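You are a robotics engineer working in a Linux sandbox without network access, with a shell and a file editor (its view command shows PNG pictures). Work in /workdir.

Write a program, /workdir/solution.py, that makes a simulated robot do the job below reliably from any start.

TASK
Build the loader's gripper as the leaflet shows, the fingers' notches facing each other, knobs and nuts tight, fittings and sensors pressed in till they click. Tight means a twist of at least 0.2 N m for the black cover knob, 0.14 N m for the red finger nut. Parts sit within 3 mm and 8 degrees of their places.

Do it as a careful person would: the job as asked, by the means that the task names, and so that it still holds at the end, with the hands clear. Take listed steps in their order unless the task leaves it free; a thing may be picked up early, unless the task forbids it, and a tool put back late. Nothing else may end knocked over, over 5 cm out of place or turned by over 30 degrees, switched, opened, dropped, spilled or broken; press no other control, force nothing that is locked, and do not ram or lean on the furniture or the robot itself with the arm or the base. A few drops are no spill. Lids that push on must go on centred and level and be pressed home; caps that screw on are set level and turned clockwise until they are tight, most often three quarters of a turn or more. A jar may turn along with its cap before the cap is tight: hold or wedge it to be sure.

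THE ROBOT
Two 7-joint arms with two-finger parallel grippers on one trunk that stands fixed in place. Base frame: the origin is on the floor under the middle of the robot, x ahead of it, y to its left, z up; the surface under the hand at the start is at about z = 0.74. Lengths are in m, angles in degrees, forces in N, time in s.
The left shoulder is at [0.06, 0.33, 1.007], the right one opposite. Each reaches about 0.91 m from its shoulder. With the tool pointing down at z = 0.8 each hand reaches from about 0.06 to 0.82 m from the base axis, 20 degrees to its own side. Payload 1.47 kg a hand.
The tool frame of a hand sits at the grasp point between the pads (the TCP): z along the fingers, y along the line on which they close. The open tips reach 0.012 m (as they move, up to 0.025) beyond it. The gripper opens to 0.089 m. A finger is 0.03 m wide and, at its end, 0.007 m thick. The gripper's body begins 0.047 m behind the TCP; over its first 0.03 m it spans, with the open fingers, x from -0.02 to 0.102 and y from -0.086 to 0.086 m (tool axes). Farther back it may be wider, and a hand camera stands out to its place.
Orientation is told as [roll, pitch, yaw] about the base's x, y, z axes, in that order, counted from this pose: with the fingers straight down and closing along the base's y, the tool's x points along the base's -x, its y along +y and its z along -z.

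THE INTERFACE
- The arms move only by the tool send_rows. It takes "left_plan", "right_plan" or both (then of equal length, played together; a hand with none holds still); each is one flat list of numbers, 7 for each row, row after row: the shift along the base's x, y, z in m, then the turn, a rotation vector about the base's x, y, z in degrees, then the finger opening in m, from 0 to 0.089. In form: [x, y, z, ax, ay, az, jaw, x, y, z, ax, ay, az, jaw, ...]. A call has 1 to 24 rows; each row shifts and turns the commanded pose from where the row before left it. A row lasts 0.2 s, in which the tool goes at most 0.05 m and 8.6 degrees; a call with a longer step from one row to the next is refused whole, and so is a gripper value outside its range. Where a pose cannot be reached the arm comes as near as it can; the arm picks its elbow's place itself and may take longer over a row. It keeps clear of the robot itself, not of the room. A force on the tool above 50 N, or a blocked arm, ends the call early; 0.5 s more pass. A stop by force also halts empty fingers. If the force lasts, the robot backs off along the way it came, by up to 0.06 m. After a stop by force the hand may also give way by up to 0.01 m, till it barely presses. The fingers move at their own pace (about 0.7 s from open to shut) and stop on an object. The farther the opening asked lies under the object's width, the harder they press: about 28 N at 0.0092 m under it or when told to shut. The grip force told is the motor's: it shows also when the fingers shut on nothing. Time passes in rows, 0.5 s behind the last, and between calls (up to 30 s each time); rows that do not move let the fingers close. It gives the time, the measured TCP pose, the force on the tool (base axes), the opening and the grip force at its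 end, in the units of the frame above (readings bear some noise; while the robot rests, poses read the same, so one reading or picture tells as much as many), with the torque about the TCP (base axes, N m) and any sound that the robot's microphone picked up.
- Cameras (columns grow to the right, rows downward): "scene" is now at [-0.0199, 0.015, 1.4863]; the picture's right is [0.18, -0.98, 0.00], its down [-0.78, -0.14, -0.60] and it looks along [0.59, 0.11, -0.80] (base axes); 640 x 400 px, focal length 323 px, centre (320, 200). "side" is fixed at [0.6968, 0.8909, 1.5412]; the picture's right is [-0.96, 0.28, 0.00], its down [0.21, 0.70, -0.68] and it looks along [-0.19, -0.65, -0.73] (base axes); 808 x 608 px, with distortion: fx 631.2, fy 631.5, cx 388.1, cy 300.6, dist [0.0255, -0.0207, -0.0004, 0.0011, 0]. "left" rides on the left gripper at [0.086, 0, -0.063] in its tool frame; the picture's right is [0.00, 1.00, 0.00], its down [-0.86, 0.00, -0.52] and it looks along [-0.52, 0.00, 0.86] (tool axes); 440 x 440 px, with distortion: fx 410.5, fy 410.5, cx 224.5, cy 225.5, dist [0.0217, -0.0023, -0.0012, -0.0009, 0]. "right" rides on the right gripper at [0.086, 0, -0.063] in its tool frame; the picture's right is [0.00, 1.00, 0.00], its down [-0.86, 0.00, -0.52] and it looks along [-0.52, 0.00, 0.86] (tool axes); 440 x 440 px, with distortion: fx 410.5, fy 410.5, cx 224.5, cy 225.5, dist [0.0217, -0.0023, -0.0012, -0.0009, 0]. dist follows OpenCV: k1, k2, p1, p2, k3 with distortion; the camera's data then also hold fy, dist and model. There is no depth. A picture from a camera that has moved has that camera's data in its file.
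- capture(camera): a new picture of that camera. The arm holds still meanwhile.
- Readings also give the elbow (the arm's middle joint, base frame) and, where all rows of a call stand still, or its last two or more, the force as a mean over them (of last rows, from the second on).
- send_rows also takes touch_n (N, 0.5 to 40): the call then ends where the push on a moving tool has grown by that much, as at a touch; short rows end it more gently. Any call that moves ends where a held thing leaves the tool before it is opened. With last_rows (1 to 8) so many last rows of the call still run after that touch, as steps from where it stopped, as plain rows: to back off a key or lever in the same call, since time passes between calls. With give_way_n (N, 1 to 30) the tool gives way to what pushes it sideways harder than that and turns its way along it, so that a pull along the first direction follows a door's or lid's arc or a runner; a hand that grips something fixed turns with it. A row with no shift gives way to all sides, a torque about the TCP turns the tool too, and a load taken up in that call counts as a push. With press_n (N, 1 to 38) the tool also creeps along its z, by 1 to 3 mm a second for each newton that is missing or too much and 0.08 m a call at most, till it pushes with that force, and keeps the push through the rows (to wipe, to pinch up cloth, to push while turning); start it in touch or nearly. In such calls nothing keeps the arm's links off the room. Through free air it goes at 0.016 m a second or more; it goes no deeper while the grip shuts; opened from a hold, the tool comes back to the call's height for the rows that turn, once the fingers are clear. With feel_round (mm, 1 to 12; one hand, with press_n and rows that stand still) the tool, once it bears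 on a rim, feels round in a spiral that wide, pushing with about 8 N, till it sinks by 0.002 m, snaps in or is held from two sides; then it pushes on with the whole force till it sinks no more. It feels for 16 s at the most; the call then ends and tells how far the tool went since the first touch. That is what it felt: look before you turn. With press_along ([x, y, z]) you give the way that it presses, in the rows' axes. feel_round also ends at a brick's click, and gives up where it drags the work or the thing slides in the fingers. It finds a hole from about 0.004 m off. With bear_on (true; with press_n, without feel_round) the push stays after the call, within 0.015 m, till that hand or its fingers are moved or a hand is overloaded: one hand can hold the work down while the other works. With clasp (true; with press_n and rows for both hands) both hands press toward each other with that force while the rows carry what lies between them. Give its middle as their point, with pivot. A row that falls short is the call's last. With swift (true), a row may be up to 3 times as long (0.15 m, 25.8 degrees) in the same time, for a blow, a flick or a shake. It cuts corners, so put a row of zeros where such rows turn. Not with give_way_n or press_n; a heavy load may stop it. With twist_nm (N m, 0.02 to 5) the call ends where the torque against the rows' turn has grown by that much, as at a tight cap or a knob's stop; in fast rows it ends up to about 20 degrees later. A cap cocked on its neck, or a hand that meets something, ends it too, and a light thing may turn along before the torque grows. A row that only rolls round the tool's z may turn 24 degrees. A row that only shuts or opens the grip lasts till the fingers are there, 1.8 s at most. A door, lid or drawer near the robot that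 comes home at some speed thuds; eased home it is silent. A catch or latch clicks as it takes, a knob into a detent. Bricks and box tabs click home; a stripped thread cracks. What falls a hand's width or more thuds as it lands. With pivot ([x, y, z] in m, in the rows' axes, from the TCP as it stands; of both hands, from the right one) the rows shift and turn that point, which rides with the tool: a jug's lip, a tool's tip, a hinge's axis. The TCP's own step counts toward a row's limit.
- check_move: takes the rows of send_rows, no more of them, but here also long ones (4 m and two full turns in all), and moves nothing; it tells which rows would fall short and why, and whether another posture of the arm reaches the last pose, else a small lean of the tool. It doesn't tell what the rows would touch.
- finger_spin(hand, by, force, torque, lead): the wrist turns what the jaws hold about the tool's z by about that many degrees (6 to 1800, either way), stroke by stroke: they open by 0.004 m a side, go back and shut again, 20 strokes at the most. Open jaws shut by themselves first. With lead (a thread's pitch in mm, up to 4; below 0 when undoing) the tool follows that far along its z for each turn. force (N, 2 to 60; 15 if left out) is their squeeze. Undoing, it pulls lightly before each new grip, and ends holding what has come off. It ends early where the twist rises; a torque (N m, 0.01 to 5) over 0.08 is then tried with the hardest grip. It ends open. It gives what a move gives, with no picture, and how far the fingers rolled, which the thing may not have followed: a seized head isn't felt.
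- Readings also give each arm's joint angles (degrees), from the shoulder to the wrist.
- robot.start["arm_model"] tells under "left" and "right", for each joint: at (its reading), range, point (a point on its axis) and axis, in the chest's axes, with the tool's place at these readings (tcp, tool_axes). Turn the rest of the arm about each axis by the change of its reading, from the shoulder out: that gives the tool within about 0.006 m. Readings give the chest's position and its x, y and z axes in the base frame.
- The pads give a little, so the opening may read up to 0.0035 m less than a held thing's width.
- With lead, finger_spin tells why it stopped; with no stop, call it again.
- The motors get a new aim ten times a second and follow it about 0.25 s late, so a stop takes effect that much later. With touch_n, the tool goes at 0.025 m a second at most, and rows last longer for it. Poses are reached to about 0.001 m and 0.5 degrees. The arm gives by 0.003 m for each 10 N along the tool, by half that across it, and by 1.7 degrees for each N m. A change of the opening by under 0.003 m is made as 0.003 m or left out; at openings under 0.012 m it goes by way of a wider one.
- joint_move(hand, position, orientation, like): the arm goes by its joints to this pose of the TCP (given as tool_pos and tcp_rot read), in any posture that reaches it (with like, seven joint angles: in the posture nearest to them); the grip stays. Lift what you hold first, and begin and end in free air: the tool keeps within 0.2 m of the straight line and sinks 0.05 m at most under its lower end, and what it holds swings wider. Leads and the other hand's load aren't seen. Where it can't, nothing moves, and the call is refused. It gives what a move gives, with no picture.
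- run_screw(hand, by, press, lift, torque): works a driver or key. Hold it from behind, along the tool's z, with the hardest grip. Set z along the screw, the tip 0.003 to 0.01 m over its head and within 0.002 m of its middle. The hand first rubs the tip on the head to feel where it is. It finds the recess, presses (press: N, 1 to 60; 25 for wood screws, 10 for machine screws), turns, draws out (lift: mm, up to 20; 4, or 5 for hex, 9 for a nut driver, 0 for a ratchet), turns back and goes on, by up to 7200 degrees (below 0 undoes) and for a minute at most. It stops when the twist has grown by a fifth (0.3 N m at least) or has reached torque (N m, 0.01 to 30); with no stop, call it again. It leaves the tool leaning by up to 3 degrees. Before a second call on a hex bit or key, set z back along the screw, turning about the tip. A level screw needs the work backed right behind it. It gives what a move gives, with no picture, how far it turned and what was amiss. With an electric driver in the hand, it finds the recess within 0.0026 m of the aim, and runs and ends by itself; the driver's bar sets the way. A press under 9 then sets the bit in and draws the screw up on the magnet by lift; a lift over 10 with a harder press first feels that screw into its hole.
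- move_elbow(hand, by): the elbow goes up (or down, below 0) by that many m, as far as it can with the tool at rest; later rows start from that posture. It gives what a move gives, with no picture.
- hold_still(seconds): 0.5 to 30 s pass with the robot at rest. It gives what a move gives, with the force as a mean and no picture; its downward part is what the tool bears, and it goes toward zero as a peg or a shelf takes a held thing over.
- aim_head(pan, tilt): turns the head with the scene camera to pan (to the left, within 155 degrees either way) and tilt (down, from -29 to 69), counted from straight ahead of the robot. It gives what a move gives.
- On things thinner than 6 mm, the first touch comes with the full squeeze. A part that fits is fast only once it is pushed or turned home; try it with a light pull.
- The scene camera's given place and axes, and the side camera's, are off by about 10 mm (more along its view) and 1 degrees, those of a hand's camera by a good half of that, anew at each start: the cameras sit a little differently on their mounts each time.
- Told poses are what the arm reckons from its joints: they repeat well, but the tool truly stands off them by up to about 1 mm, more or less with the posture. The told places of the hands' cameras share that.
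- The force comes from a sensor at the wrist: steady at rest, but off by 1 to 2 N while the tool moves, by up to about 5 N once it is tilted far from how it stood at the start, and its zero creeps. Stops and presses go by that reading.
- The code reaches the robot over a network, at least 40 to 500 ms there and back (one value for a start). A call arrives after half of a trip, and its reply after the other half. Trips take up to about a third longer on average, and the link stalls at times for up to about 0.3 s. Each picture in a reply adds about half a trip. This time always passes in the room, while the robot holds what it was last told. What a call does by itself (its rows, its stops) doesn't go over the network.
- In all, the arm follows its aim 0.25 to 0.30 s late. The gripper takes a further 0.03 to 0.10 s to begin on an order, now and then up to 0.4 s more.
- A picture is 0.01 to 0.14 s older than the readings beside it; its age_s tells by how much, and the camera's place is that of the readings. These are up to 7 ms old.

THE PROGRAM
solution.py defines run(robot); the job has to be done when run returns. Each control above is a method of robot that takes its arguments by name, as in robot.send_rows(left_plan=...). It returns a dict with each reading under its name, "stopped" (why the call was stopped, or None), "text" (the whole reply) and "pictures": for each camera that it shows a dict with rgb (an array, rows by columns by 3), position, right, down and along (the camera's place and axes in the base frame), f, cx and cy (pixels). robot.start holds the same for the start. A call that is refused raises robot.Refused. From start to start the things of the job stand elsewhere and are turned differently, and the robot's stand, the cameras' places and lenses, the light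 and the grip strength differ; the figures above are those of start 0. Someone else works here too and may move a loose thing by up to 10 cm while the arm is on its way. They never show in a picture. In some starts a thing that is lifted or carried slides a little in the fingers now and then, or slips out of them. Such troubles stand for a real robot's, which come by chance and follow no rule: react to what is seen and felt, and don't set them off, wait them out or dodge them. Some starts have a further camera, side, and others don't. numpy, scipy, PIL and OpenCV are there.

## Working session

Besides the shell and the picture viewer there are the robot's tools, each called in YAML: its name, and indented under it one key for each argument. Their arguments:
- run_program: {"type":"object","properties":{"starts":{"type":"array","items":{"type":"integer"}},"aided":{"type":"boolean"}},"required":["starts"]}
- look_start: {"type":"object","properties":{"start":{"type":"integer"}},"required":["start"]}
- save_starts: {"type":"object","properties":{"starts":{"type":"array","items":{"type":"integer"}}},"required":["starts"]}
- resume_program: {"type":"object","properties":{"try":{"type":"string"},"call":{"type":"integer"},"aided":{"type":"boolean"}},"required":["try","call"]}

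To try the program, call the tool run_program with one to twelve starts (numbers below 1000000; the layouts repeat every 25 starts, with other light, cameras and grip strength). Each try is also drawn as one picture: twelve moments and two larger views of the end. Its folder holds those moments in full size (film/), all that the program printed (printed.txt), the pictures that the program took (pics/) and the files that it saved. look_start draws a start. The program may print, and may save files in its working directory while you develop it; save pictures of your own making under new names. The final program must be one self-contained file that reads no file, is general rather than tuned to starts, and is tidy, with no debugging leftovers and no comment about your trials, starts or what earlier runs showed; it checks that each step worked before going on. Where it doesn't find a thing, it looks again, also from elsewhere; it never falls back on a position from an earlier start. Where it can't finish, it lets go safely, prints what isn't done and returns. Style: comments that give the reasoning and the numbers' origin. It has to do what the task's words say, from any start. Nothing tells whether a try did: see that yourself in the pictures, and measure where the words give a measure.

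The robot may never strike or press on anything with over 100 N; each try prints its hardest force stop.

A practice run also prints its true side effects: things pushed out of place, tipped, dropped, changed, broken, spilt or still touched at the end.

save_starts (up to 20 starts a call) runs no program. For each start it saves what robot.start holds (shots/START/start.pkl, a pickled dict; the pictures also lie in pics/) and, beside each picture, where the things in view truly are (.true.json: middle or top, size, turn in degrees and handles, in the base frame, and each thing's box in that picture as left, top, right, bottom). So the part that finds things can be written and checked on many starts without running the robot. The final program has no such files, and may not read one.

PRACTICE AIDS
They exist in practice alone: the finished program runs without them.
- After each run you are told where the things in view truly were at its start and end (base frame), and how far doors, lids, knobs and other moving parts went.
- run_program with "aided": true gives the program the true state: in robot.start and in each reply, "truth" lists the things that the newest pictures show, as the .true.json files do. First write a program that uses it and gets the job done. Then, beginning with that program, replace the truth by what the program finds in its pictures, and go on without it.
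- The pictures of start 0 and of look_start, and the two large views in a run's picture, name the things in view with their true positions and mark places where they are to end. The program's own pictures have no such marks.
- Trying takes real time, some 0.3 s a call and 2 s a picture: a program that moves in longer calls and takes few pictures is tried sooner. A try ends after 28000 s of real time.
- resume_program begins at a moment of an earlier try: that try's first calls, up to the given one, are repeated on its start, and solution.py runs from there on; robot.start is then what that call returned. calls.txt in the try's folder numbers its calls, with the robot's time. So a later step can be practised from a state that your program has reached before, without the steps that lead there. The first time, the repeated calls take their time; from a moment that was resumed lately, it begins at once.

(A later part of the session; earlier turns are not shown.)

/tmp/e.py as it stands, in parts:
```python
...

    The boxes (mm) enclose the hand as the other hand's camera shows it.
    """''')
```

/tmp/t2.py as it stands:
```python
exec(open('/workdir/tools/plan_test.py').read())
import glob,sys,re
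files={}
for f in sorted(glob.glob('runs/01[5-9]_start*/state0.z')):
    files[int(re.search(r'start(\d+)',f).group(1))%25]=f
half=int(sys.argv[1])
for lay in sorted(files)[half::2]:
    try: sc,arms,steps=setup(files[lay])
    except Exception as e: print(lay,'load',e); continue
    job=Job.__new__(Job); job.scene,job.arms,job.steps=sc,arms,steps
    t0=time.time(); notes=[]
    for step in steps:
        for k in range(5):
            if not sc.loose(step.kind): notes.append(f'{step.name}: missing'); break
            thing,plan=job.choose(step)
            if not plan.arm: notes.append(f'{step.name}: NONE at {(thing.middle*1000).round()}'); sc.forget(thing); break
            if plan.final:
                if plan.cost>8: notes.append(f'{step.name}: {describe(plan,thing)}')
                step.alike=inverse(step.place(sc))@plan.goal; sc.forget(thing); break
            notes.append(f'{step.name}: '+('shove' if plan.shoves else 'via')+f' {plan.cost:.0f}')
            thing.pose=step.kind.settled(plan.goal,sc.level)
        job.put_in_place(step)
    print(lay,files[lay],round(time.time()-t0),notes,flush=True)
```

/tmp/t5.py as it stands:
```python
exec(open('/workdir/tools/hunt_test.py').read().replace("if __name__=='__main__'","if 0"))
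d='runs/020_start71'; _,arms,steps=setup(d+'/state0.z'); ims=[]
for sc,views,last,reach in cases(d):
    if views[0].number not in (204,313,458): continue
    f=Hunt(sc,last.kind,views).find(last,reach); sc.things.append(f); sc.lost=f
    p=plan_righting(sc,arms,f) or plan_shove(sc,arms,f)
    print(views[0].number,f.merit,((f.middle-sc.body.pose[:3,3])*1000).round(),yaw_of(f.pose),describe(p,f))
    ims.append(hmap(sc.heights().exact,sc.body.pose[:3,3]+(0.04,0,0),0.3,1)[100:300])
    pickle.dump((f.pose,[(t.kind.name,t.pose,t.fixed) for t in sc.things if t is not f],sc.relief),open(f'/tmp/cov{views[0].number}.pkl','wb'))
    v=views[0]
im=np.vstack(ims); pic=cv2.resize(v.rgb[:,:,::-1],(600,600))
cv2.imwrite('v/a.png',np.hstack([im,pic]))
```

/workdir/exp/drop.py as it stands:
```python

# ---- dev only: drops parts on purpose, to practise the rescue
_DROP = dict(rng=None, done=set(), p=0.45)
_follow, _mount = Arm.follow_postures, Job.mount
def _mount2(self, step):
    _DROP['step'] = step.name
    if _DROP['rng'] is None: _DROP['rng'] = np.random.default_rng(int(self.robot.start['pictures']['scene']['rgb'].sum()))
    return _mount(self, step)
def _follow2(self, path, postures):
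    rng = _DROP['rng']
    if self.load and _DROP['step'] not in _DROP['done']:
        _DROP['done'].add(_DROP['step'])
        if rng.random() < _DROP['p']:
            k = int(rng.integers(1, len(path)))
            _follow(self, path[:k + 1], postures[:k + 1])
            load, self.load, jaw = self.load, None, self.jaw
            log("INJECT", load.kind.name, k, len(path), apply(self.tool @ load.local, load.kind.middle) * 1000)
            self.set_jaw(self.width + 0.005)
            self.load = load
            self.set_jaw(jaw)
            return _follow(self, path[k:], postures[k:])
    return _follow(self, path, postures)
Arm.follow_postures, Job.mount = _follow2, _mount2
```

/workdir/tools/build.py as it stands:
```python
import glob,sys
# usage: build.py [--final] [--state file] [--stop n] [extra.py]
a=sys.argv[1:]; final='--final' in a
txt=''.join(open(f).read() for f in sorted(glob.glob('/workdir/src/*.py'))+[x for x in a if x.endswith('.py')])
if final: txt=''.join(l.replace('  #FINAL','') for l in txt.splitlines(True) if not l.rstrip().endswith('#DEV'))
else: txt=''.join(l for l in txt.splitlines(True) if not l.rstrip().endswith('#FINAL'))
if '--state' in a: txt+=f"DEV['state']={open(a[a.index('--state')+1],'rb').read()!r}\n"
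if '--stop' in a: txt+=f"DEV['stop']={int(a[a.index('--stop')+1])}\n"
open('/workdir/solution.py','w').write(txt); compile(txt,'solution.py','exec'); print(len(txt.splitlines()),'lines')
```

```bash
cd /workdir; ls v | head -50; ls exp
```

```text
a.png
b.png
h.png
s24.png
s4.png
drop.py
offgrip.py
probe.py
```

```bash
cd /workdir && sed -i "s/enclose the hand as the other hand's camera shows it/enclose the hand as pictures of it show it/" /tmp/e.py && python3 /tmp/e.py && python3 tools/build.py --final && awk 'length>120{print NR": "$0}' solution.py; export OMP_NUM_THREADS=1 OPENBLAS_NUM_THREADS=1; (timeout 560 python3 /tmp/t2.py 0 > /tmp/a.txt 2>&1 & timeout 560 python3 /tmp/t2.py 1 > /tmp/b.txt 2>&1; wait); cat /tmp/a.txt /tmp/b.txt | cut -c1-150 | tail -40; python3 /tmp/t5.py | cut -c1-120
```

```text
2498 lines
0 runs/019_start25/state0.z 11 ['right riser: via 8', 'left fitting: via 8', 'left fitting: right final=True shove=False cost=8.2 tilt=60 yaw=60 open=
2 runs/016_start2/state0.z 8 ['left nut: via 1', 'right nut: via 2', 'left fitting: left final=True shove=False cost=10.3 tilt=60 yaw=20 open=31 tool=
4 runs/019_start29/state0.z 16 ['left nut: via 1', 'right nut: via 4', 'left fitting: via 8', 'right fitting: via 11', 'left sensor: via 13', 'right s
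6 runs/016_start6/state0.z 10 ['left fitting: right final=True shove=False cost=9.2 tilt=60 yaw=96 open=31 tool=[ 399. -330.  768.] goal=[570.  77. 77
8 runs/016_start8/state0.z 6 ['right notched finger: via 3', 'left fitting: left final=True shove=False cost=9.2 tilt=60 yaw=-47 open=31 tool=[ 433. -
10 runs/016_start10/state0.z 3 ['left fitting: left final=True shove=False cost=8.1 tilt=60 yaw=-54 open=31 tool=[ 485. -187.  768.] goal=[570. -23. 7
12 runs/019_start37/state0.z 5 ['left fitting: right final=True shove=False cost=10.1 tilt=60 yaw=69 open=31 tool=[ 647. -284.  768.] goal=[570. -74. 
14 runs/018_start14/state0.z 6 ['left fitting: left final=True shove=False cost=8.2 tilt=60 yaw=-64 open=31 tool=[ 525. -216.  768.] goal=[571.  26. 7
16 runs/018_start16/state0.z 13 ['left nut: via 2', 'left fitting: via 10', 'left fitting: right final=True shove=False cost=8.1 tilt=60 yaw=30 open=3
18 runs/019_start43/state0.z 3 ['left fitting: right final=True shove=False cost=9.3 tilt=60 yaw=121 open=31 tool=[ 396. -272.  768.] goal=[570. -23. 
20 runs/019_start45/state0.z 10 ['left nut: via 3', 'left fitting: via 9', 'left fitting: right final=True shove=False cost=8.1 tilt=60 yaw=30 open=31
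22 runs/018_start22/state0.z 11 ['right notched finger: via 9', 'left fitting: left final=True shove=False cost=8.2 tilt=60 yaw=-59 open=31 tool=[ 494
24 runs/019_start49/state0.z 5 ['right riser: via 10', 'left fitting: right final=True shove=False cost=9.1 tilt=60 yaw=45 open=31 tool=[513. -39. 768
1 runs/019_start26/state0.z 9 ['right knob: via 1', 'left fitting: left final=True shove=False cost=8.8 tilt=60 yaw=-52 open=25 tool=[ 529. -227.  768
3 runs/016_start3/state0.z 9 ['right knob: via 3', 'left fitting: via 8', 'right fitting: via 17', 'left sensor: left final=True shove=False cost=8.1 
5 runs/016_start5/state0.z 11 ['right knob: via 2', 'left fitting: via 10', 'left fitting: left final=True shove=False cost=8.1 tilt=60 yaw=-30 open=3
7 runs/016_start7/state0.z 12 ['right nut: via 2', 'left fitting: via 8', 'left fitting: left final=True shove=False cost=8.1 tilt=60 yaw=-30 open=31 
9 runs/016_start9/state0.z 7 ['left fitting: right final=True shove=False cost=11.1 tilt=60 yaw=-26 open=31 tool=[ 408. -271.  768.] goal=[570.  76. 7
11 runs/018_start11/state0.z 9 ['left fitting: left final=True shove=False cost=9.5 tilt=60 yaw=-46 open=31 tool=[ 436. -336.  768.] goal=[571. -24. 7
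13 runs/018_start13/state0.z 13 ['left fitting: via 9', 'left fitting: left final=True shove=False cost=9.0 tilt=60 yaw=-60 open=31 tool=[440.  18. 76
15 runs/019_start40/state0.z 17 ['left nut: via 2', 'left fitting: via 13', 'left fitting: right final=True shove=False cost=8.1 tilt=60 yaw=60 open=3
17 runs/018_start17/state0.z 6 ['left fitting: right final=True shove=False cost=8.2 tilt=60 yaw=14 open=31 tool=[ 523. -311.  768.] goal=[570. -24. 7
19 runs/018_start19/state0.z 5 ['left fitting: left final=True shove=False cost=9.7 tilt=60 yaw=-1 open=31 tool=[ 382. -295.  768.] goal=[570. -24. 77
21 runs/019_start46/state0.z 10 ['left nut: via 1', 'left fitting: right final=True shove=False cost=9.1 tilt=60 yaw=60 open=31 tool=[ 544. -117.  768
23 runs/019_start48/state0.z 5 ['left fitting: right final=True shove=False cost=8.7 tilt=60 yaw=86 open=31 tool=[586. -78. 768.] goal=[570. 177. 773.
204 0.8744264068449359 [ 70. 137.  16.] 97.99778613091546 left final=False shove=False cost=4.7 tilt=13 yaw=-83 open=70 
313 0.8656971305658853 [62. -2. 15.] -91.65619383999771 left final=False shove=True cost=1.4 tilt=0 yaw=15 open=0 tool=[
458 0.8836571823182484 [ 66. -53.  14.] -96.51929278109888 right final=False shove=False cost=11.6 tilt=1 yaw=83 open=70
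```

```bash
cd /workdir && grep -c NONE /tmp/a.txt /tmp/b.txt; python3 tools/build.py exp/drop.py
```

```text
/tmp/a.txt:0
/tmp/b.txt:0
2598 lines
```

run_program:
  starts: [110,111,113,114,115,116,118,119]

```text
start 110: the program ran to its end; ended at 4677 s after 2583 calls; force stops 0; side effects: none; picture: runs/027_start110/film.png
truly, at the start (base frame, m): brass pinion middle [0.731, -0.025, 0.754], turned 63.0 degrees; slotted cover middle [0.725, 0.206, 0.757], turned -90.0 degrees; rack slide middle [0.454, 0.228, 0.767], turned -73.0 degrees; blue riser block middle [0.72, -0.075, 0.746], turned -98.0 degrees; notched finger middle [0.438, -0.095, 0.747], turned 35.0 degrees; rack slide middle [0.555, 0.124, 0.767], turned 7.0 degrees; blue riser block middle [0.731, -0.474, 0.746], turned 163.0 degrees; notched finger middle [0.556, -0.43, 0.747], turned -104.0 degrees; black cover knob middle [0.651, 0.124, 0.748], turned -51.0 degrees; red finger nut middle [0.608, -0.522, 0.748], turned -108.0 degrees; brass air fitting middle [0.422, -0.325, 0.748], turned -118.0 degrees; orange jaw sensor middle [0.642, -0.283, 0.748], turned 97.0 degrees; black cover knob middle [0.485, -0.001, 0.748], turned -135.0 degrees; red finger nut middle [0.375, -0.232, 0.748], turned -84.0 degrees; brass air fitting middle [0.497, -0.204, 0.748], turned -144.0 degrees; orange jaw sensor middle [0.721, -0.183, 0.748], turned 80.0 degrees
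truly, at the end (base frame, m): brass pinion middle [0.62, -0.05, 0.79], turned -122.0 degrees; slotted cover middle [0.62, -0.05, 0.791], turned -90.0 degrees; rack slide middle [0.62, -0.065, 0.803], turned -90.0 degrees; blue riser block middle [0.62, 0.004, 0.801], turned -90.0 degrees; notched finger middle [0.62, -0.008, 0.814], turned 90.0 degrees; rack slide middle [0.62, -0.033, 0.803], turned 90.0 degrees; blue riser block middle [0.62, -0.102, 0.801], turned 90.0 degrees; notched finger middle [0.62, -0.091, 0.814], turned -91.0 degrees; black cover knob middle [0.62, 0.048, 0.802], turned -53.0 degrees; red finger nut middle [0.62, -0.102, 0.83], turned -38.0 degrees; brass air fitting middle [0.57, -0.076, 0.774], turned 89.0 degrees; orange jaw sensor middle [0.57, -0.13, 0.78], turned -136.0 degrees; black cover knob middle [0.62, -0.148, 0.802], turned -126.0 degrees; red finger nut middle [0.62, 0.004, 0.83], turned -78.0 degrees; brass air fitting middle [0.57, -0.024, 0.774], turned 90.0 degrees; orange jaw sensor middle [0.57, 0.03, 0.78], turned 12.0 degrees
Trouble: the pinion is no longer where it was seen
Trouble: the pinion slipped out of the fingers
Trouble: the rack slipped out of the fingers
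Trouble: the rack slipped out of the fingers
Trouble: the cover slipped out of the fingers
Trouble: the knob slipped out of the fingers
Trouble: the riser slipped out of the fingers
Trouble: the riser slipped out of the fingers
Trouble: the notched finger slipped out of the fingers
Trouble: the nut slipped out of the fingers
Trouble: the nut could not be laid the right way up
Trouble: the nut could not be laid the right way up
Trouble: the nut could not be laid the right way up
Trouble: the nut could not be laid the right way up
Trouble: the nut slipped out of the fingers
Trouble: a finger met something on its way down
Trouble: the sensor slipped out of the fingers
Trouble: the sensor slipped out of the fingers
The gripper is built.

start 111: the program ran to its end; ended at 2177 s after 1357 calls; force stops 0; side effects: none; picture: runs/027_start111/film.png
truly, at the start (base frame, m): brass pinion middle [0.752, -0.02, 0.754], turned 68.0 degrees; slotted cover middle [0.673, 0.219, 0.757], turned -91.0 degrees; rack slide middle [0.432, -0.067, 0.767], turned 40.0 degrees; blue riser block middle [0.75, -0.141, 0.746], turned -32.0 degrees; notched finger middle [0.373, -0.217, 0.747], turned -66.0 degrees; rack slide middle [0.41, 0.315, 0.767], turned -141.0 degrees; blue riser block middle [0.512, -0.176, 0.746], turned 23.0 degrees; notched finger middle [0.504, 0.028, 0.747], turned -88.0 degrees; black cover knob middle [0.685, -0.052, 0.748], turned -72.0 degrees; red finger nut middle [0.642, -0.36, 0.748], turned -126.0 degrees; brass air fitting middle [0.73, 0.028, 0.748], turned 109.0 degrees; orange jaw sensor middle [0.575, -0.296, 0.748], turned -81.0 degrees; black cover knob middle [0.607, 0.255, 0.748], turned -88.0 degrees;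 red finger nut middle [0.451, -0.235, 0.748], turned 156.0 degrees; brass air fitting middle [0.45, -0.351, 0.748], turned -136.0 degrees; orange jaw sensor middle [0.639, -0.452, 0.748], turned -83.0 degrees
truly, at the end (base frame, m): brass pinion middle [0.62, -0.05, 0.79], turned 64.0 degrees; slotted cover middle [0.62, -0.05, 0.791], turned -90.0 degrees; rack slide middle [0.62, -0.066, 0.803], turned -91.0 degrees; blue riser block middle [0.62, 0.003, 0.801], turned -1.0 degrees; notched finger middle [0.619, -0.091, 0.814], turned -91.0 degrees; rack slide middle [0.62, -0.034, 0.803], turned 90.0 degrees; blue riser block middle [0.619, -0.103, 0.801], turned 89.0 degrees; notched finger middle [0.62, -0.009, 0.814], turned 89.0 degrees; black cover knob middle [0.62, -0.148, 0.802], turned -23.0 degrees; red finger nut middle [0.62, -0.103, 0.83], turned -55.0 degrees; brass air fitting middle [0.57, -0.076, 0.774], turned 90.0 degrees; orange jaw sensor middle [0.57, -0.13, 0.78], turned 178.0 degrees; black cover knob middle [0.62, 0.048, 0.802], turned -145.0 degrees; red finger nut middle [0.62, 0.003, 0.83], turned -140.0 degrees; brass air fitting middle [0.57, -0.024, 0.774], turned 90.0 degrees; orange jaw sensor middle [0.57, 0.03, 0.78], turned 169.0 degrees
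Trouble: the pinion slipped out of the fingers
Trouble: the rack slipped out of the fingers
Trouble: the right arm fell short
Trouble: the cover slipped out of the fingers
Trouble: the notched finger slipped out of the fingers
Trouble: the nut slipped out of the fingers
Trouble: the fitting slipped out of the fingers
Trouble: the sensor slipped out of the fingers
The gripper is built.

start 113: the program ran to its end; ended at 2424 s after 1510 calls; force stops 0; side effects: none; picture: runs/027_start113/film.png
truly, at the start (base frame, m): brass pinion middle [0.505, 0.098, 0.754], turned -82.0 degrees; slotted cover middle [0.685, 0.416, 0.757], turned -84.0 degrees; rack slide middle [0.373, 0.097, 0.767], turned -46.0 degrees; blue riser block middle [0.42, -0.019, 0.746], turned 178.0 degrees; notched finger middle [0.443, -0.198, 0.747], turned 33.0 degrees; rack slide middle [0.341, 0.311, 0.767], turned 96.0 degrees; blue riser block middle [0.491, -0.05, 0.746], turned -63.0 degrees; notched finger middle [0.461, -0.298, 0.747], turned -45.0 degrees; black cover knob middle [0.525, 0.292, 0.748], turned 102.0 degrees; red finger nut middle [0.514, -0.157, 0.748], turned 55.0 degrees; brass air fitting middle [0.527, -0.107, 0.748], turned 166.0 degrees; orange jaw sensor middle [0.626, -0.222, 0.748], turned 172.0 degrees; black cover knob middle [0.587, 0.501, 0.748], turned 110.0 degrees; red finger nut middle [0.698, 0.006, 0.748], turned 5.0 degrees; brass air fitting middle [0.636, -0.101, 0.748], turned 107.0 degrees; orange jaw sensor middle [0.859, -0.086, 0.748], turned -86.0 degrees
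truly, at the end (base frame, m): brass pinion middle [0.62, 0.1, 0.79], turned -95.0 degrees; slotted cover middle [0.62, 0.1, 0.791], turned 90.0 degrees; rack slide middle [0.62, 0.085, 0.803], turned -90.0 degrees; blue riser block middle [0.62, 0.153, 0.801], turned 89.0 degrees; notched finger middle [0.62, 0.141, 0.814], turned 89.0 degrees; rack slide middle [0.62, 0.116, 0.803], turned 89.0 degrees; blue riser block middle [0.62, 0.048, 0.801], turned -1.0 degrees; notched finger middle [0.62, 0.06, 0.814], turned -91.0 degrees; black cover knob middle [0.62, 0.002, 0.802], turned 35.0 degrees; red finger nut middle [0.62, 0.048, 0.83], turned 48.0 degrees; brass air fitting middle [0.57, 0.126, 0.774], turned -90.0 degrees; orange jaw sensor middle [0.57, 0.02, 0.78], turned 166.0 degrees; black cover knob middle [0.62, 0.198, 0.802], turned 34.0 degrees; red finger nut middle [0.62, 0.153, 0.83], turned 152.0 degrees; brass air fitting middle [0.57, 0.074, 0.774], turned 90.0 degrees; orange jaw sensor middle [0.57, 0.18, 0.78], turned -119.0 degrees
Trouble: the pinion slipped out of the fingers
Trouble: the cover slipped out of the fingers
Trouble: the riser slipped out of the fingers
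Trouble: the notched finger slipped out of the fingers
Trouble: the nut slipped out of the fingers
Trouble: the fitting slipped out of the fingers
Trouble: the fitting slipped out of the fingers
Trouble: the sensor slipped out of the fingers
Trouble: the sensor slipped out of the fingers
The gripper is built.

start 114: the program ran to its end; ended at 2567 s after 1655 calls; force stops 0; side effects: lg sensor0 on the floor; picture: runs/027_start114/film.png
truly, at the start (base frame, m): brass pinion middle [0.51, 0.083, 0.754], turned 157.0 degrees; slotted cover middle [0.747, 0.262, 0.757], turned -81.0 degrees; rack slide middle [0.454, 0.444, 0.767], turned -136.0 degrees; blue riser block middle [0.752, -0.092, 0.746], turned 177.0 degrees; notched finger middle [0.441, 0.062, 0.747], turned -74.0 degrees; rack slide middle [0.598, 0.393, 0.767], turned -91.0 degrees; blue riser block middle [0.599, -0.4, 0.746], turned 37.0 degrees; notched finger middle [0.498, -0.303, 0.747], turned 136.0 degrees; black cover knob middle [0.518, 0.237, 0.748], turned 147.0 degrees; red finger nut middle [0.738, -0.427, 0.748], turned -110.0 degrees; brass air fitting middle [0.533, -0.234, 0.748], turned -155.0 degrees; orange jaw sensor middle [0.47, -0.047, 0.748], turned 110.0 degrees; black cover knob middle [0.419, 0.351, 0.748], turned -162.0 degrees; red finger nut middle [0.594, -0.223, 0.748], turned -57.0 degrees; brass air fitting middle [0.564, -0.172, 0.748], turned 90.0 degrees; orange jaw sensor middle [0.366, -0.304, 0.748], turned -93.0 degrees
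truly, at the end (base frame, m): brass pinion middle [0.62, 0.0, 0.79], turned 141.0 degrees; slotted cover middle [0.62, 0.0, 0.791], turned -90.0 degrees; rack slide middle [0.62, 0.016, 0.803], turned 90.0 degrees; blue riser block middle [0.619, 0.053, 0.801], turned -180.0 degrees; notched finger middle [0.62, -0.041, 0.814], turned -91.0 degrees; rack slide middle [0.62, -0.016, 0.803], turned -90.0 degrees; blue riser block middle [0.62, -0.053, 0.801], turned 90.0 degrees; notched finger middle [0.62, 0.041, 0.814], turned 91.0 degrees; black cover knob middle [0.62, -0.098, 0.802], turned 80.0 degrees; red finger nut middle [0.62, -0.053, 0.83], turned -94.0 degrees; brass air fitting middle [0.57, 0.026, 0.774], turned 90.0 degrees; orange jaw sensor middle [0.237, -0.489, 0.009], turned 48.0 degrees; black cover knob middle [0.62, 0.098, 0.802], turned 125.0 degrees; red finger nut middle [0.62, 0.053, 0.83], turned 38.0 degrees; brass air fitting middle [0.57, -0.026, 0.774], turned 90.0 degrees; orange jaw sensor middle [0.57, 0.08, 0.78], turned 178.0 degrees
Trouble: the pinion slipped out of the fingers
Trouble: the pinion slipped out of the fingers
Trouble: the riser slipped out of the fingers
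Trouble: the notched finger slipped out of the fingers
Trouble: the nut slipped out of the fingers
Trouble: the nut slipped out of the fingers
Trouble: the sensor slipped out of the fingers
Trouble: no sensor is to be seen lying on the mat
Trouble: no sensor is to be seen lying on the mat
Trouble: no sensor is to be seen lying on the mat
Trouble: no sensor is to be seen lying on the mat
Trouble: no sensor is to be seen lying on the mat
Trouble: no sensor is to be seen lying on the mat
Trouble: no sensor is to be seen lying on the mat
Trouble: no sensor is to be seen lying on the mat
Not done: right sensor.

start 115: the program ran to its end; ended at 2494 s after 1215 calls; force stops 0; side effects: none; picture: runs/027_start115/film.png
truly, at the start (base frame, m): brass pinion middle [0.698, 0.162, 0.754], turned 114.0 degrees; slotted cover middle [0.717, 0.339, 0.757], turned -81.0 degrees; rack slide middle [0.302, 0.186, 0.767], turned -121.0 degrees; blue riser block middle [0.701, 0.042, 0.746], turned 94.0 degrees; notched finger middle [0.399, 0.064, 0.747], turned -106.0 degrees; rack slide middle [0.6, 0.431, 0.767], turned 6.0 degrees; blue riser block middle [0.533, -0.325, 0.746], turned -132.0 degrees; notched finger middle [0.798, -0.259, 0.747], turned -52.0 degrees; black cover knob middle [0.426, 0.162, 0.748], turned -146.0 degrees; red finger nut middle [0.751, -0.14, 0.748], turned -102.0 degrees; brass air fitting middle [0.752, 0.129, 0.748], turned 101.0 degrees; orange jaw sensor middle [0.573, -0.228, 0.748], turned -76.0 degrees; black cover knob middle [0.628, 0.307, 0.748], turned -45.0 degrees; red finger nut middle [0.583, -0.298, 0.748], turned 59.0 degrees; brass air fitting middle [0.696, -0.005, 0.748], turned -18.0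 degrees; orange jaw sensor middle [0.638, -0.156, 0.748], turned -43.0 degrees
truly, at the end (base frame, m): brass pinion middle [0.62, 0.05, 0.79], turned 103.0 degrees; slotted cover middle [0.62, 0.05, 0.791], turned -90.0 degrees; rack slide middle [0.62, 0.034, 0.803], turned -90.0 degrees; blue riser block middle [0.62, 0.102, 0.801], turned 0.0 degrees; notched finger middle [0.62, 0.091, 0.814], turned 90.0 degrees; rack slide middle [0.62, 0.066, 0.803], turned 89.0 degrees; blue riser block middle [0.62, -0.003, 0.801], turned -91.0 degrees; notched finger middle [0.62, 0.009, 0.814], turned -90.0 degrees; black cover knob middle [0.62, -0.048, 0.802], turned 126.0 degrees; red finger nut middle [0.62, 0.103, 0.83], turned -16.0 degrees; brass air fitting middle [0.57, 0.076, 0.774], turned 91.0 degrees; orange jaw sensor middle [0.57, 0.13, 0.78], turned 169.0 degrees; black cover knob middle [0.62, 0.148, 0.802], turned -98.0 degrees; red finger nut middle [0.62, -0.003, 0.83], turned 110.0 degrees; brass air fitting middle [0.57, 0.024, 0.774], turned 90.0 degrees; orange jaw sensor middle [0.57, -0.03, 0.78], turned -178.0 degrees
Trouble: the rack slipped out of the fingers
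Trouble: the knob slipped out of the fingers
Trouble: the riser slipped out of the fingers
Trouble: the fitting slipped out of the fingers
The gripper is built.

start 116: the program ran to its end; ended at 440 s after 222 calls; force stops 0; side effects: none; picture: runs/027_start116/film.png
truly, at the start (base frame, m): brass pinion middle [0.598, 0.355, 0.754], turned 135.0 degrees; slotted cover middle [0.692, 0.383, 0.757], turned -94.0 degrees; rack slide middle [0.465, 0.082, 0.767], turned 142.0 degrees; blue riser block middle [0.686, -0.401, 0.746], turned -41.0 degrees; notched finger middle [0.374, -0.232, 0.747], turned 40.0 degrees; rack slide middle [0.435, 0.474, 0.767], turned 114.0 degrees; blue riser block middle [0.456, -0.06, 0.746], turned -74.0 degrees; notched finger middle [0.448, -0.151, 0.747], turned 39.0 degrees; black cover knob middle [0.567, 0.452, 0.748], turned -33.0 degrees; red finger nut middle [0.591, -0.253, 0.748], turned -99.0 degrees; brass air fitting middle [0.69, -0.043, 0.748], turned -15.0 degrees; orange jaw sensor middle [0.602, -0.117, 0.748], turned -109.0 degrees; black cover knob middle [0.443, 0.204, 0.748], turned -92.0 degrees; red finger nut middle [0.79, -0.22, 0.748], turned -112.0 degrees; brass air fitting middle [0.625, -0.193, 0.748], turned 38.0 degrees; orange jaw sensor middle [0.539, -0.094, 0.748], turned -95.0 degrees
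truly, at the end (base frame, m): brass pinion middle [0.62, 0.1, 0.79], turned 120.0 degrees; slotted cover middle [0.692, 0.383, 0.757], turned -94.0 degrees; rack slide middle [0.487, 0.159, 0.742], turned -89.0 degrees; blue riser block middle [0.686, -0.401, 0.746], turned -41.0 degrees; notched finger middle [0.374, -0.232, 0.747], turned 40.0 degrees; rack slide middle [0.62, 0.117, 0.803], turned 90.0 degrees; blue riser block middle [0.456, -0.06, 0.746], turned -74.0 degrees; notched finger middle [0.448, -0.151, 0.747], turned 39.0 degrees; black cover knob middle [0.567, 0.452, 0.748], turned -33.0 degrees; red finger nut middle [0.591, -0.253, 0.748], turned -99.0 degrees; brass air fitting middle [0.69, -0.043, 0.748], turned -15.0 degrees; orange jaw sensor middle [0.602, -0.117, 0.748], turned -109.0 degrees; black cover knob middle [0.443, 0.204, 0.748], turned -92.0 degrees; red finger nut middle [0.79, -0.22, 0.748], turned -112.0 degrees; brass air fitting middle [0.625, -0.193, 0.748], turned 38.0 degrees; orange jaw sensor middle [0.539, -0.094, 0.748], turned -95.0 degrees
Trouble: the rack slipped out of the fingers
Trouble: no way was found to free the rack
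Trouble: no way was found to free the rack
Trouble: no way was found to free the rack
Trouble: no way was found to free the rack
Trouble: no way was found to free the rack
Trouble: no way was found to free the rack
Trouble: no way was found to free the rack
Not done: right rack, cover, left knob, right knob, left riser, right riser, left notched finger, right notched finger, left nut, right nut, left fitting, right fitting, left sensor, right sensor.

start 118: the program ran to its end; ended at 952 s after 626 calls; force stops 0; side effects: none; picture: runs/027_start118/film.png
truly, at the start (base frame, m): brass pinion middle [0.415, -0.07, 0.754], turned -43.0 degrees; slotted cover middle [0.706, 0.268, 0.757], turned -61.0 degrees; rack slide middle [0.575, 0.161, 0.767], turned -82.0 degrees; blue riser block middle [0.711, -0.026, 0.746], turned -139.0 degrees; notched finger middle [0.48, -0.175, 0.747], turned 51.0 degrees; rack slide middle [0.298, 0.071, 0.767], turned 24.0 degrees; blue riser block middle [0.484, -0.43, 0.746], turned 80.0 degrees; notched finger middle [0.361, -0.35, 0.747], turned 168.0 degrees; black cover knob middle [0.448, 0.058, 0.748], turned 159.0 degrees; red finger nut middle [0.702, -0.141, 0.748], turned 82.0 degrees; brass air fitting middle [0.458, -0.302, 0.748], turned -71.0 degrees; orange jaw sensor middle [0.522, -0.277, 0.748], turned -61.0 degrees; black cover knob middle [0.532, 0.308, 0.748], turned 61.0 degrees; red finger nut middle [0.622, -0.284, 0.748], turned 5.0 degrees; brass air fitting middle [0.385, -0.255, 0.748], turned 31.0 degrees; orange jaw sensor middle [0.557, -0.373, 0.748], turned 109.0 degrees
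truly, at the end (base frame, m): brass pinion middle [0.62, -0.05, 0.79], turned -24.0 degrees; slotted cover middle [0.706, 0.268, 0.757], turned -61.0 degrees; rack slide middle [0.62, -0.033, 0.803], turned 90.0 degrees; blue riser block middle [0.711, -0.026, 0.746], turned -139.0 degrees; notched finger middle [0.48, -0.175, 0.747], turned 51.0 degrees; rack slide middle [0.497, -0.022, 0.742], turned -100.0 degrees; blue riser block middle [0.484, -0.43, 0.746], turned 80.0 degrees; notched finger middle [0.361, -0.35, 0.747], turned 168.0 degrees; black cover knob middle [0.448, 0.058, 0.748], turned 159.0 degrees; red finger nut middle [0.702, -0.141, 0.748], turned 82.0 degrees; brass air fitting middle [0.458, -0.302, 0.748], turned -71.0 degrees; orange jaw sensor middle [0.522, -0.277, 0.748], turned -61.0 degrees; black cover knob middle [0.532, 0.308, 0.748], turned 61.0 degrees; red finger nut middle [0.622, -0.284, 0.748], turned 5.0 degrees; brass air fitting middle [0.385, -0.255, 0.748], turned 31.0 degrees; orange jaw sensor middle [0.557, -0.373, 0.748], turned 109.0 degrees
Trouble: the pinion slipped out of the fingers
Trouble: the rack slipped out of the fingers
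Trouble: no rack is to be seen lying on the mat
Trouble: no rack is to be seen lying on the mat
Trouble: no rack is to be seen lying on the mat
Trouble: no rack is to be seen lying on the mat
Trouble: no rack is to be seen lying on the mat
Trouble: no rack is to be seen lying on the mat
Trouble: no rack is to be seen lying on the mat
Not done: right rack, cover, left knob, right knob, left riser, right riser, left notched finger, right notched finger, left nut, right nut, left fitting, right fitting, left sensor, right sensor.

start 119: the program ran to its end; ended at 1579 s after 944 calls; force stops 0; side effects: none; picture: runs/027_start119/film.png
truly, at the start (base frame, m): brass pinion middle [0.461, -0.01, 0.754], turned -130.0 degrees; slotted cover middle [0.7, 0.22, 0.757], turned -85.0 degrees; rack slide middle [0.512, 0.225, 0.767], turned -26.0 degrees; blue riser block middle [0.691, -0.512, 0.746], turned -156.0 degrees; notched finger middle [0.542, -0.482, 0.747], turned 7.0 degrees; rack slide middle [0.817, 0.282, 0.767], turned -141.0 degrees; blue riser block middle [0.51, -0.29, 0.746], turned 77.0 degrees; notched finger middle [0.488, -0.222, 0.747], turned -161.0 degrees; black cover knob middle [0.482, 0.146, 0.748], turned -112.0 degrees; red finger nut middle [0.528, -0.384, 0.748], turned 108.0 degrees; brass air fitting middle [0.602, -0.348, 0.748], turned -38.0 degrees; orange jaw sensor middle [0.718, -0.142, 0.748], turned 92.0 degrees; black cover knob middle [0.555, 0.127, 0.748], turned 94.0 degrees; red finger nut middle [0.71, -0.197, 0.748], turned -130.0 degrees; brass air fitting middle [0.401, -0.296, 0.748], turned -91.0 degrees; orange jaw sensor middle [0.606, -0.252, 0.748], turned 81.0 degrees
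truly, at the end (base frame, m): brass pinion middle [0.62, -0.05, 0.79], turned -41.0 degrees; slotted cover middle [0.62, -0.049, 0.791], turned -90.0 degrees; rack slide middle [0.62, -0.066, 0.803], turned -90.0 degrees; blue riser block middle [0.62, -0.102, 0.801], turned -1.0 degrees; notched finger middle [0.62, -0.09, 0.814], turned -90.0 degrees; rack slide middle [0.62, -0.035, 0.803], turned 90.0 degrees; blue riser block middle [0.621, 0.002, 0.801], turned 179.0 degrees; notched finger middle [0.62, -0.01, 0.814], turned 89.0 degrees; black cover knob middle [0.62, 0.048, 0.802], turned -146.0 degrees; red finger nut middle [0.528, -0.384, 0.748], turned 108.0 degrees; brass air fitting middle [0.602, -0.348, 0.748], turned -38.0 degrees; orange jaw sensor middle [0.718, -0.142, 0.748], turned 92.0 degrees; black cover knob middle [0.62, -0.148, 0.802], turned 98.0 degrees; red finger nut middle [0.815, -0.049, 0.754], turned 59.0 degrees; brass air fitting middle [0.401, -0.296, 0.748], turned -91.0 degrees; orange jaw sensor middle [0.606, -0.252, 0.748], turned 81.0 degrees
Trouble: the pinion slipped out of the fingers
Trouble: the cover slipped out of the fingers
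Trouble: the riser slipped out of the fingers
Trouble: the riser slipped out of the fingers
Trouble: the nut slipped out of the fingers
Trouble: no way was found to free the nut
Trouble: no way was found to free the nut
Trouble: no way was found to free the nut
Trouble: no way was found to free the nut
Trouble: no way was found to free the nut
Trouble: no way was found to free the nut
Trouble: no way was found to free the nut
Not done: left nut, right nut, left fitting, right fitting, left sensor, right sensor.
```

```bash
cd /workdir && python3 tools/build.py --final && wc -l solution.py && awk 'length>120' solution.py | wc -l && cp solution.py backup_final_a.py && ls && wc -l src/*.py
```

```text
2498 lines
2498 solution.py
0
backup_016.py
backup_018.py
backup_021.py
backup_025.py
backup_final_a.py
exp
pics
runs
shots
solution.py
src
src_018_backup
start0
tools
v
    15 src/00_head.py
    34 src/05_dev.py
    96 src/10_base.py
   175 src/20_shape.py
   165 src/25_parts.py
   146 src/30_view.py
   207 src/40_see.py
   293 src/50_scene.py
   172 src/55_hunt.py
   244 src/60_arm.py
   319 src/70_plan.py
   713 src/80_job.py
  2579 total
```

```bash
cd /workdir && cat src/00_head.py src/55_hunt.py
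```

```text
"""Builds the loader's gripper from the parts on the mat, in the leaflet's order.

Seeing: each part has a small model, which is found in the hand cameras' pictures by its colour
and then fitted by its edges. The share of a model's edges that a picture bears out is called its
support: 0.6 to 0.9 for a right pose, under 0.4 for one that is off by a millimetre or more. The
fixed body serves to calibrate both cameras, and as the reference just before each insertion.

Planning: arm, grasp and goal are chosen by cost, over a height map of the table and the arm model.
Costs have no unit; 1 stands for a mild drawback, such as a hand that leans by 15 degrees.

Doing: each step takes a part, watches it in the fingers, lowers it in by touch, screws it tight or
presses it till it clicks, and looks whether it sits. A step that fails raises Trouble and is tried
anew; a part that has fallen is looked for and laid back on the mat first.
"""



# --------------------------------------------------------------------------
# Finding a part that has fallen: it may lie any way up, on the mat or on the assembly
# --------------------------------------------------------------------------

def spread_directions(count):
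    """Unit vectors spread evenly over the sphere, a golden angle apart."""
    z = (2 * np.arange(count) + 1) / count - 1
    return np.c_[polar(np.sqrt(1 - z * z), np.arange(count) * 137.5), z]


SIGHT_LINES = spread_directions(150)


@functools.cache
def aspects(kind):
    """For each line of sight: samples of the edges and faces that show, and how much of each there is."""
    shape, table = kind.tumbled_shape, []
    for line in SIGHT_LINES:
        eye = kind.middle + 0.25 * line
        points, tangents = shape.edges(eye)
        hidden = shape.contains(rays_to(eye, points)).any(1)
        lengths = np.cumsum(np.linalg.norm(np.cross(tangents, line), axis=1) * ~hidden)
        edges = np.searchsorted(lengths, (np.arange(72) + 0.5) / 72 * lengths[-1])
        nearest_first = np.argsort(-kind.skin @ line)
        across = np.round(kind.skin[nearest_first] @ np.linalg.svd([line])[2][1:].T / (2 * kind.grain))
        front = nearest_first[np.unique(across @ (1, 1000), return_index=True)[1]]
        faces = front[np.random.default_rng(0).permutation(len(front))[:48]]
        table.append((points[edges], tangents[edges], lengths[-1], kind.skin[faces], kind.colours[faces], len(front)))
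    points, tangents, lengths, faces, colours, areas = map(np.array, zip(*table))
    return points, tangents, lengths / lengths.mean(), faces, colours, areas / areas.mean()


class Evidence:
    """What a view shows of a kind's colours and of edges, apart from the known things."""

    def __init__(self, scene, kind, view):
        self.view, self.kind, masks = view, kind, view.masks
        # Distance in whole mm, with the colour in its last digits, so that one minimum finds both.
        nearest = np.full(view.blocked.shape, 1e6, np.float32)
        known_edges = np.zeros(view.contrast.shape, bool)
        for thing in scene.things:
            points = apply(thing.pose, thing.kind.skin)
            pixels = np.round(view.project(points)).astype(int)
            shown = view.shows(pixels, 0)
            coded = np.round(np.linalg.norm(points - view.eye, axis=1) / MM) * 100 + thing.kind.colours
            np.minimum.at(nearest, tuple(pixels[shown].T[::-1]), coded[shown].astype(np.float32))
            if shown.any():
                _, _, pixels, normals = visible_edges(view, thing.shape, thing.pose, scene.solids([thing]))
                for side in (-1, 0, 1):
                    known_edges[((facing(normals) + side) % 8, *np.round(pixels).astype(int).T[::-1])] = True
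        distance, known = np.divmod(cv2.erode(nearest, disc(2)).astype(int), 100)
        self.depth = np.where(view.blocked | scene.backdrop(view, known > 0), 0, distance * MM)
        self.depth[[0, -1]] = self.depth[:, [0, -1]] = 0  # points outside the picture count as hidden

        self.colours = np.zeros((len(COLOURS), *known.shape), np.float32)
        for index in np.unique(kind.colours):
            name = COLOURS[index]
            own = masks["grey" if name == "light" else name]  # metal is light only where it faces up
            expected = (known == index) | (known == COLOURS.index("grey")) & (name in ("light", "dark"))
            self.colours[index] = np.where(own, ~grown(expected, 2), np.where(masks["mat"], -1.0, -0.6))

        sharp = view.contrast.clip(0) * np.array([~grown(layer, 2) for layer in known_edges])
        self.edges = {spread: np.array([cv2.GaussianBlur(cv2.dilate(layer, disc(spread)), (0, 0), 0.3 + 0.7 * spread)
                                        for layer in sharp]) for spread in (0, 1, 3)}

    def lookup(self, points):
        """The points' pixels, their rows and columns, and which of the points nothing known hides."""
        pixels = self.view.project(points)
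        u, v = np.moveaxis(np.clip(np.round(pixels).astype(int), 0, np.array(self.depth.shape[::-1]) - 1), -1, 0)
        return pixels, v, u, np.linalg.norm(points - self.view.eye, axis=-1) < self.depth[v, u] + 5 * MM

    def promise(self, points):
        """Up to 1 where the kind's colour shows around a point, down to -1 over the bare mat."""
        size = self.kind.radius * self.view.focal[0] / np.linalg.norm(points.mean(0) - self.view.eye)
        _, v, u, shown = self.lookup(points)
        return cv2.GaussianBlur(self.colours[COLOURS.index(self.kind.main_colour)], (0, 0), 0.25 * size)[v, u] * shown

    def scores(self, poses, spread):
        """How well the view bears out the part at each pose, its edges to within `spread` pixels."""
        eyes = np.einsum("nji,nj->ni", poses[:, :3, :3], self.view.eye - poses[:, :3, 3]) - self.kind.middle
        which = (eyes @ SIGHT_LINES.T).argmax(1)
        points, tangents, lengths, faces, colours, areas = (column[which] for column in aspects(self.kind))
        pixels, v, u, shown = self.lookup(apply_each(poses, points))
        along = self.view.project(apply_each(poses, points + tangents * MM)) - pixels
        outline = ((self.edges[spread][facing(along[..., ::-1] * (1, -1)), v, u] - 0.2) * shown).mean(1)
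        _, v, u, shown = self.lookup(apply_each(poses, faces))
        return 2 * outline * lengths + 0.7 * (self.colours[colours, v, u] * shown).mean(1) * areas


class Hunt:
    """Scatters guesses of a lost part's pose and lets the best of them climb, in several views at once."""

    def __init__(self, scene, kind, views):
        self.kind, self.views, self.others = kind, views, scene.solids()
        self.heights = scene.heights().exact
        self.evidence = [Evidence(scene, kind, view) for view in views]
        self.random = np.random.default_rng(0)

    def scores(self, poses, spread):
        batches = np.split(poses, range(2000, len(poses), 2000))  # to bound the memory
        return np.concatenate([np.mean([each.scores(batch, spread) for each in self.evidence], 0) for batch in batches])

    def placed(self, middles, axes):
        poses = np.tile(np.eye(4), (len(axes), 1, 1))
        poses[:, :3, :3], poses[:, :3, 3] = axes, middles - axes @ self.kind.middle
        return poses

    def guesses(self, last, reach, count=6000):
        """Poses that rest on the map: as the part was last known, in its usual rest, and any way up."""
        spots = last.middle + self.random.uniform(-reach, reach, (20 * count, 3))
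        spots[:, 2] = self.heights[cells_of(spots)] + 8 * MM
        odds = np.exp(4 * np.mean([evidence.promise(spots) for evidence in self.evidence], 0))
        spots = np.r_[last.middle + self.random.normal(0, 0.012, (count, 3)),
                      self.random.choice(spots, 3 * count, p=odds / odds.sum())]
        yaws = turn(np.outer(self.random.uniform(0, 360, count), UP))
        axes = np.r_[np.tile(last.pose[:3, :3], (2 * count, 1, 1)), yaws @ self.kind.rests[0].axes]
        axes = turn(self.random.normal(0, 1, (len(axes), 3)) * self.random.uniform(0, 25, (len(axes), 1))) @ axes
        poses = self.placed(spots, np.r_[axes, Rotation.from_quat(self.random.normal(0, 1, (count, 4))).as_matrix()])
        return raised(poses, -Heights.gaps(self.heights, poses, self.kind.skin[::len(self.kind.skin) // 150]))

    def climb(self, poses, step, spread, tries):
        """Moves each pose to the best of some tries that shift its rim by about `step`; gives the scores too."""
        noise = self.random.normal(0, 0.6, (len(poses), tries, 6)) * step
        noise[:, 0] = 0
        noise, poses = noise.reshape(-1, 6), np.repeat(poses, tries, 0)
        middles = apply_each(poses, self.kind.middle[None])[:, 0] + noise[:, :3]
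        poses = self.placed(middles, turn(np.degrees(1.5 * noise[:, 3:] / self.kind.radius)) @ poses[:, :3, :3])
        scores = self.scores(poses, spread).reshape(-1, tries)
        return poses[np.arange(len(scores)) * tries + scores.argmax(1)], scores.max(1)

    def polish(self, T):
        for reach in (4, 3, 2, 2, 1.5, 1.5):
            frame, rows = pose(apply(T, self.kind.middle)), []
            for view in self.views:
                _, points, pixels, normals = visible_edges(view, self.kind.tumbled_shape, T, self.others)
                slopes = edge_slopes(view, apply(T, points), normals, frame)
                rows.append((slopes, *find_edges(view, pixels, normals, reach)))
            step = robust_step(*map(np.concatenate, zip(*rows)), reach, np.zeros(6), np.array([2.0, 2, 2, 5, 5, 5]))
            T = nudged(frame, step) @ inverse(frame) @ T
        return T

    def select(self, poses, scores, count):
        """The best poses; half of them evenly from the six sides that may be up, lest one side crowds out the rest."""
        order = np.argsort(-scores)
        ups = poses[order, 2, :3]
        sides = np.c_[ups, -ups].argmax(1)
        chosen = np.arange(len(order)) < count // 2
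        for side in range(6):
            chosen[np.flatnonzero(sides == side)[:count // 12]] = True
        return poses[order[chosen]]

    def merit(self, T):
        """The share of the part's edges that the views bear out; a part that barely shows counts less."""
        shape = self.kind.tumbled_shape
        supports, counts = np.transpose([support_of(view, shape, T, self.others) for view in self.views])
        return supports @ counts / (counts.sum() + 30)

    def find(self, last, reach):
        """The likeliest pose within `reach` of where the part was last known, as a Thing."""
        poses = self.guesses(last, reach)
        scores = self.scores(poses, 3)
        # From the guesses' spacing of about 6 mm down to 1 mm, with ever fewer of them.
        for count, step in zip((600, 360, 240, 144, 96, 48, 24), (6, 5, 4, 3, 2, 1.5, 1)):
            poses = self.select(poses, scores, count)
            for _ in range(3):
                poses, scores = self.climb(poses, step * MM, 3 if step > 2 else 1, 10 + 600 // count)
        poses = np.array([self.polish(T) for T in self.select(poses, scores, 24)])
        merits = np.array([self.merit(T) for T in poses])
        best = np.argmax(merits + 0.2 * self.scores(poses, 0))
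        return Thing(self.kind, poses[best], merits[best], tumbled=True)
```

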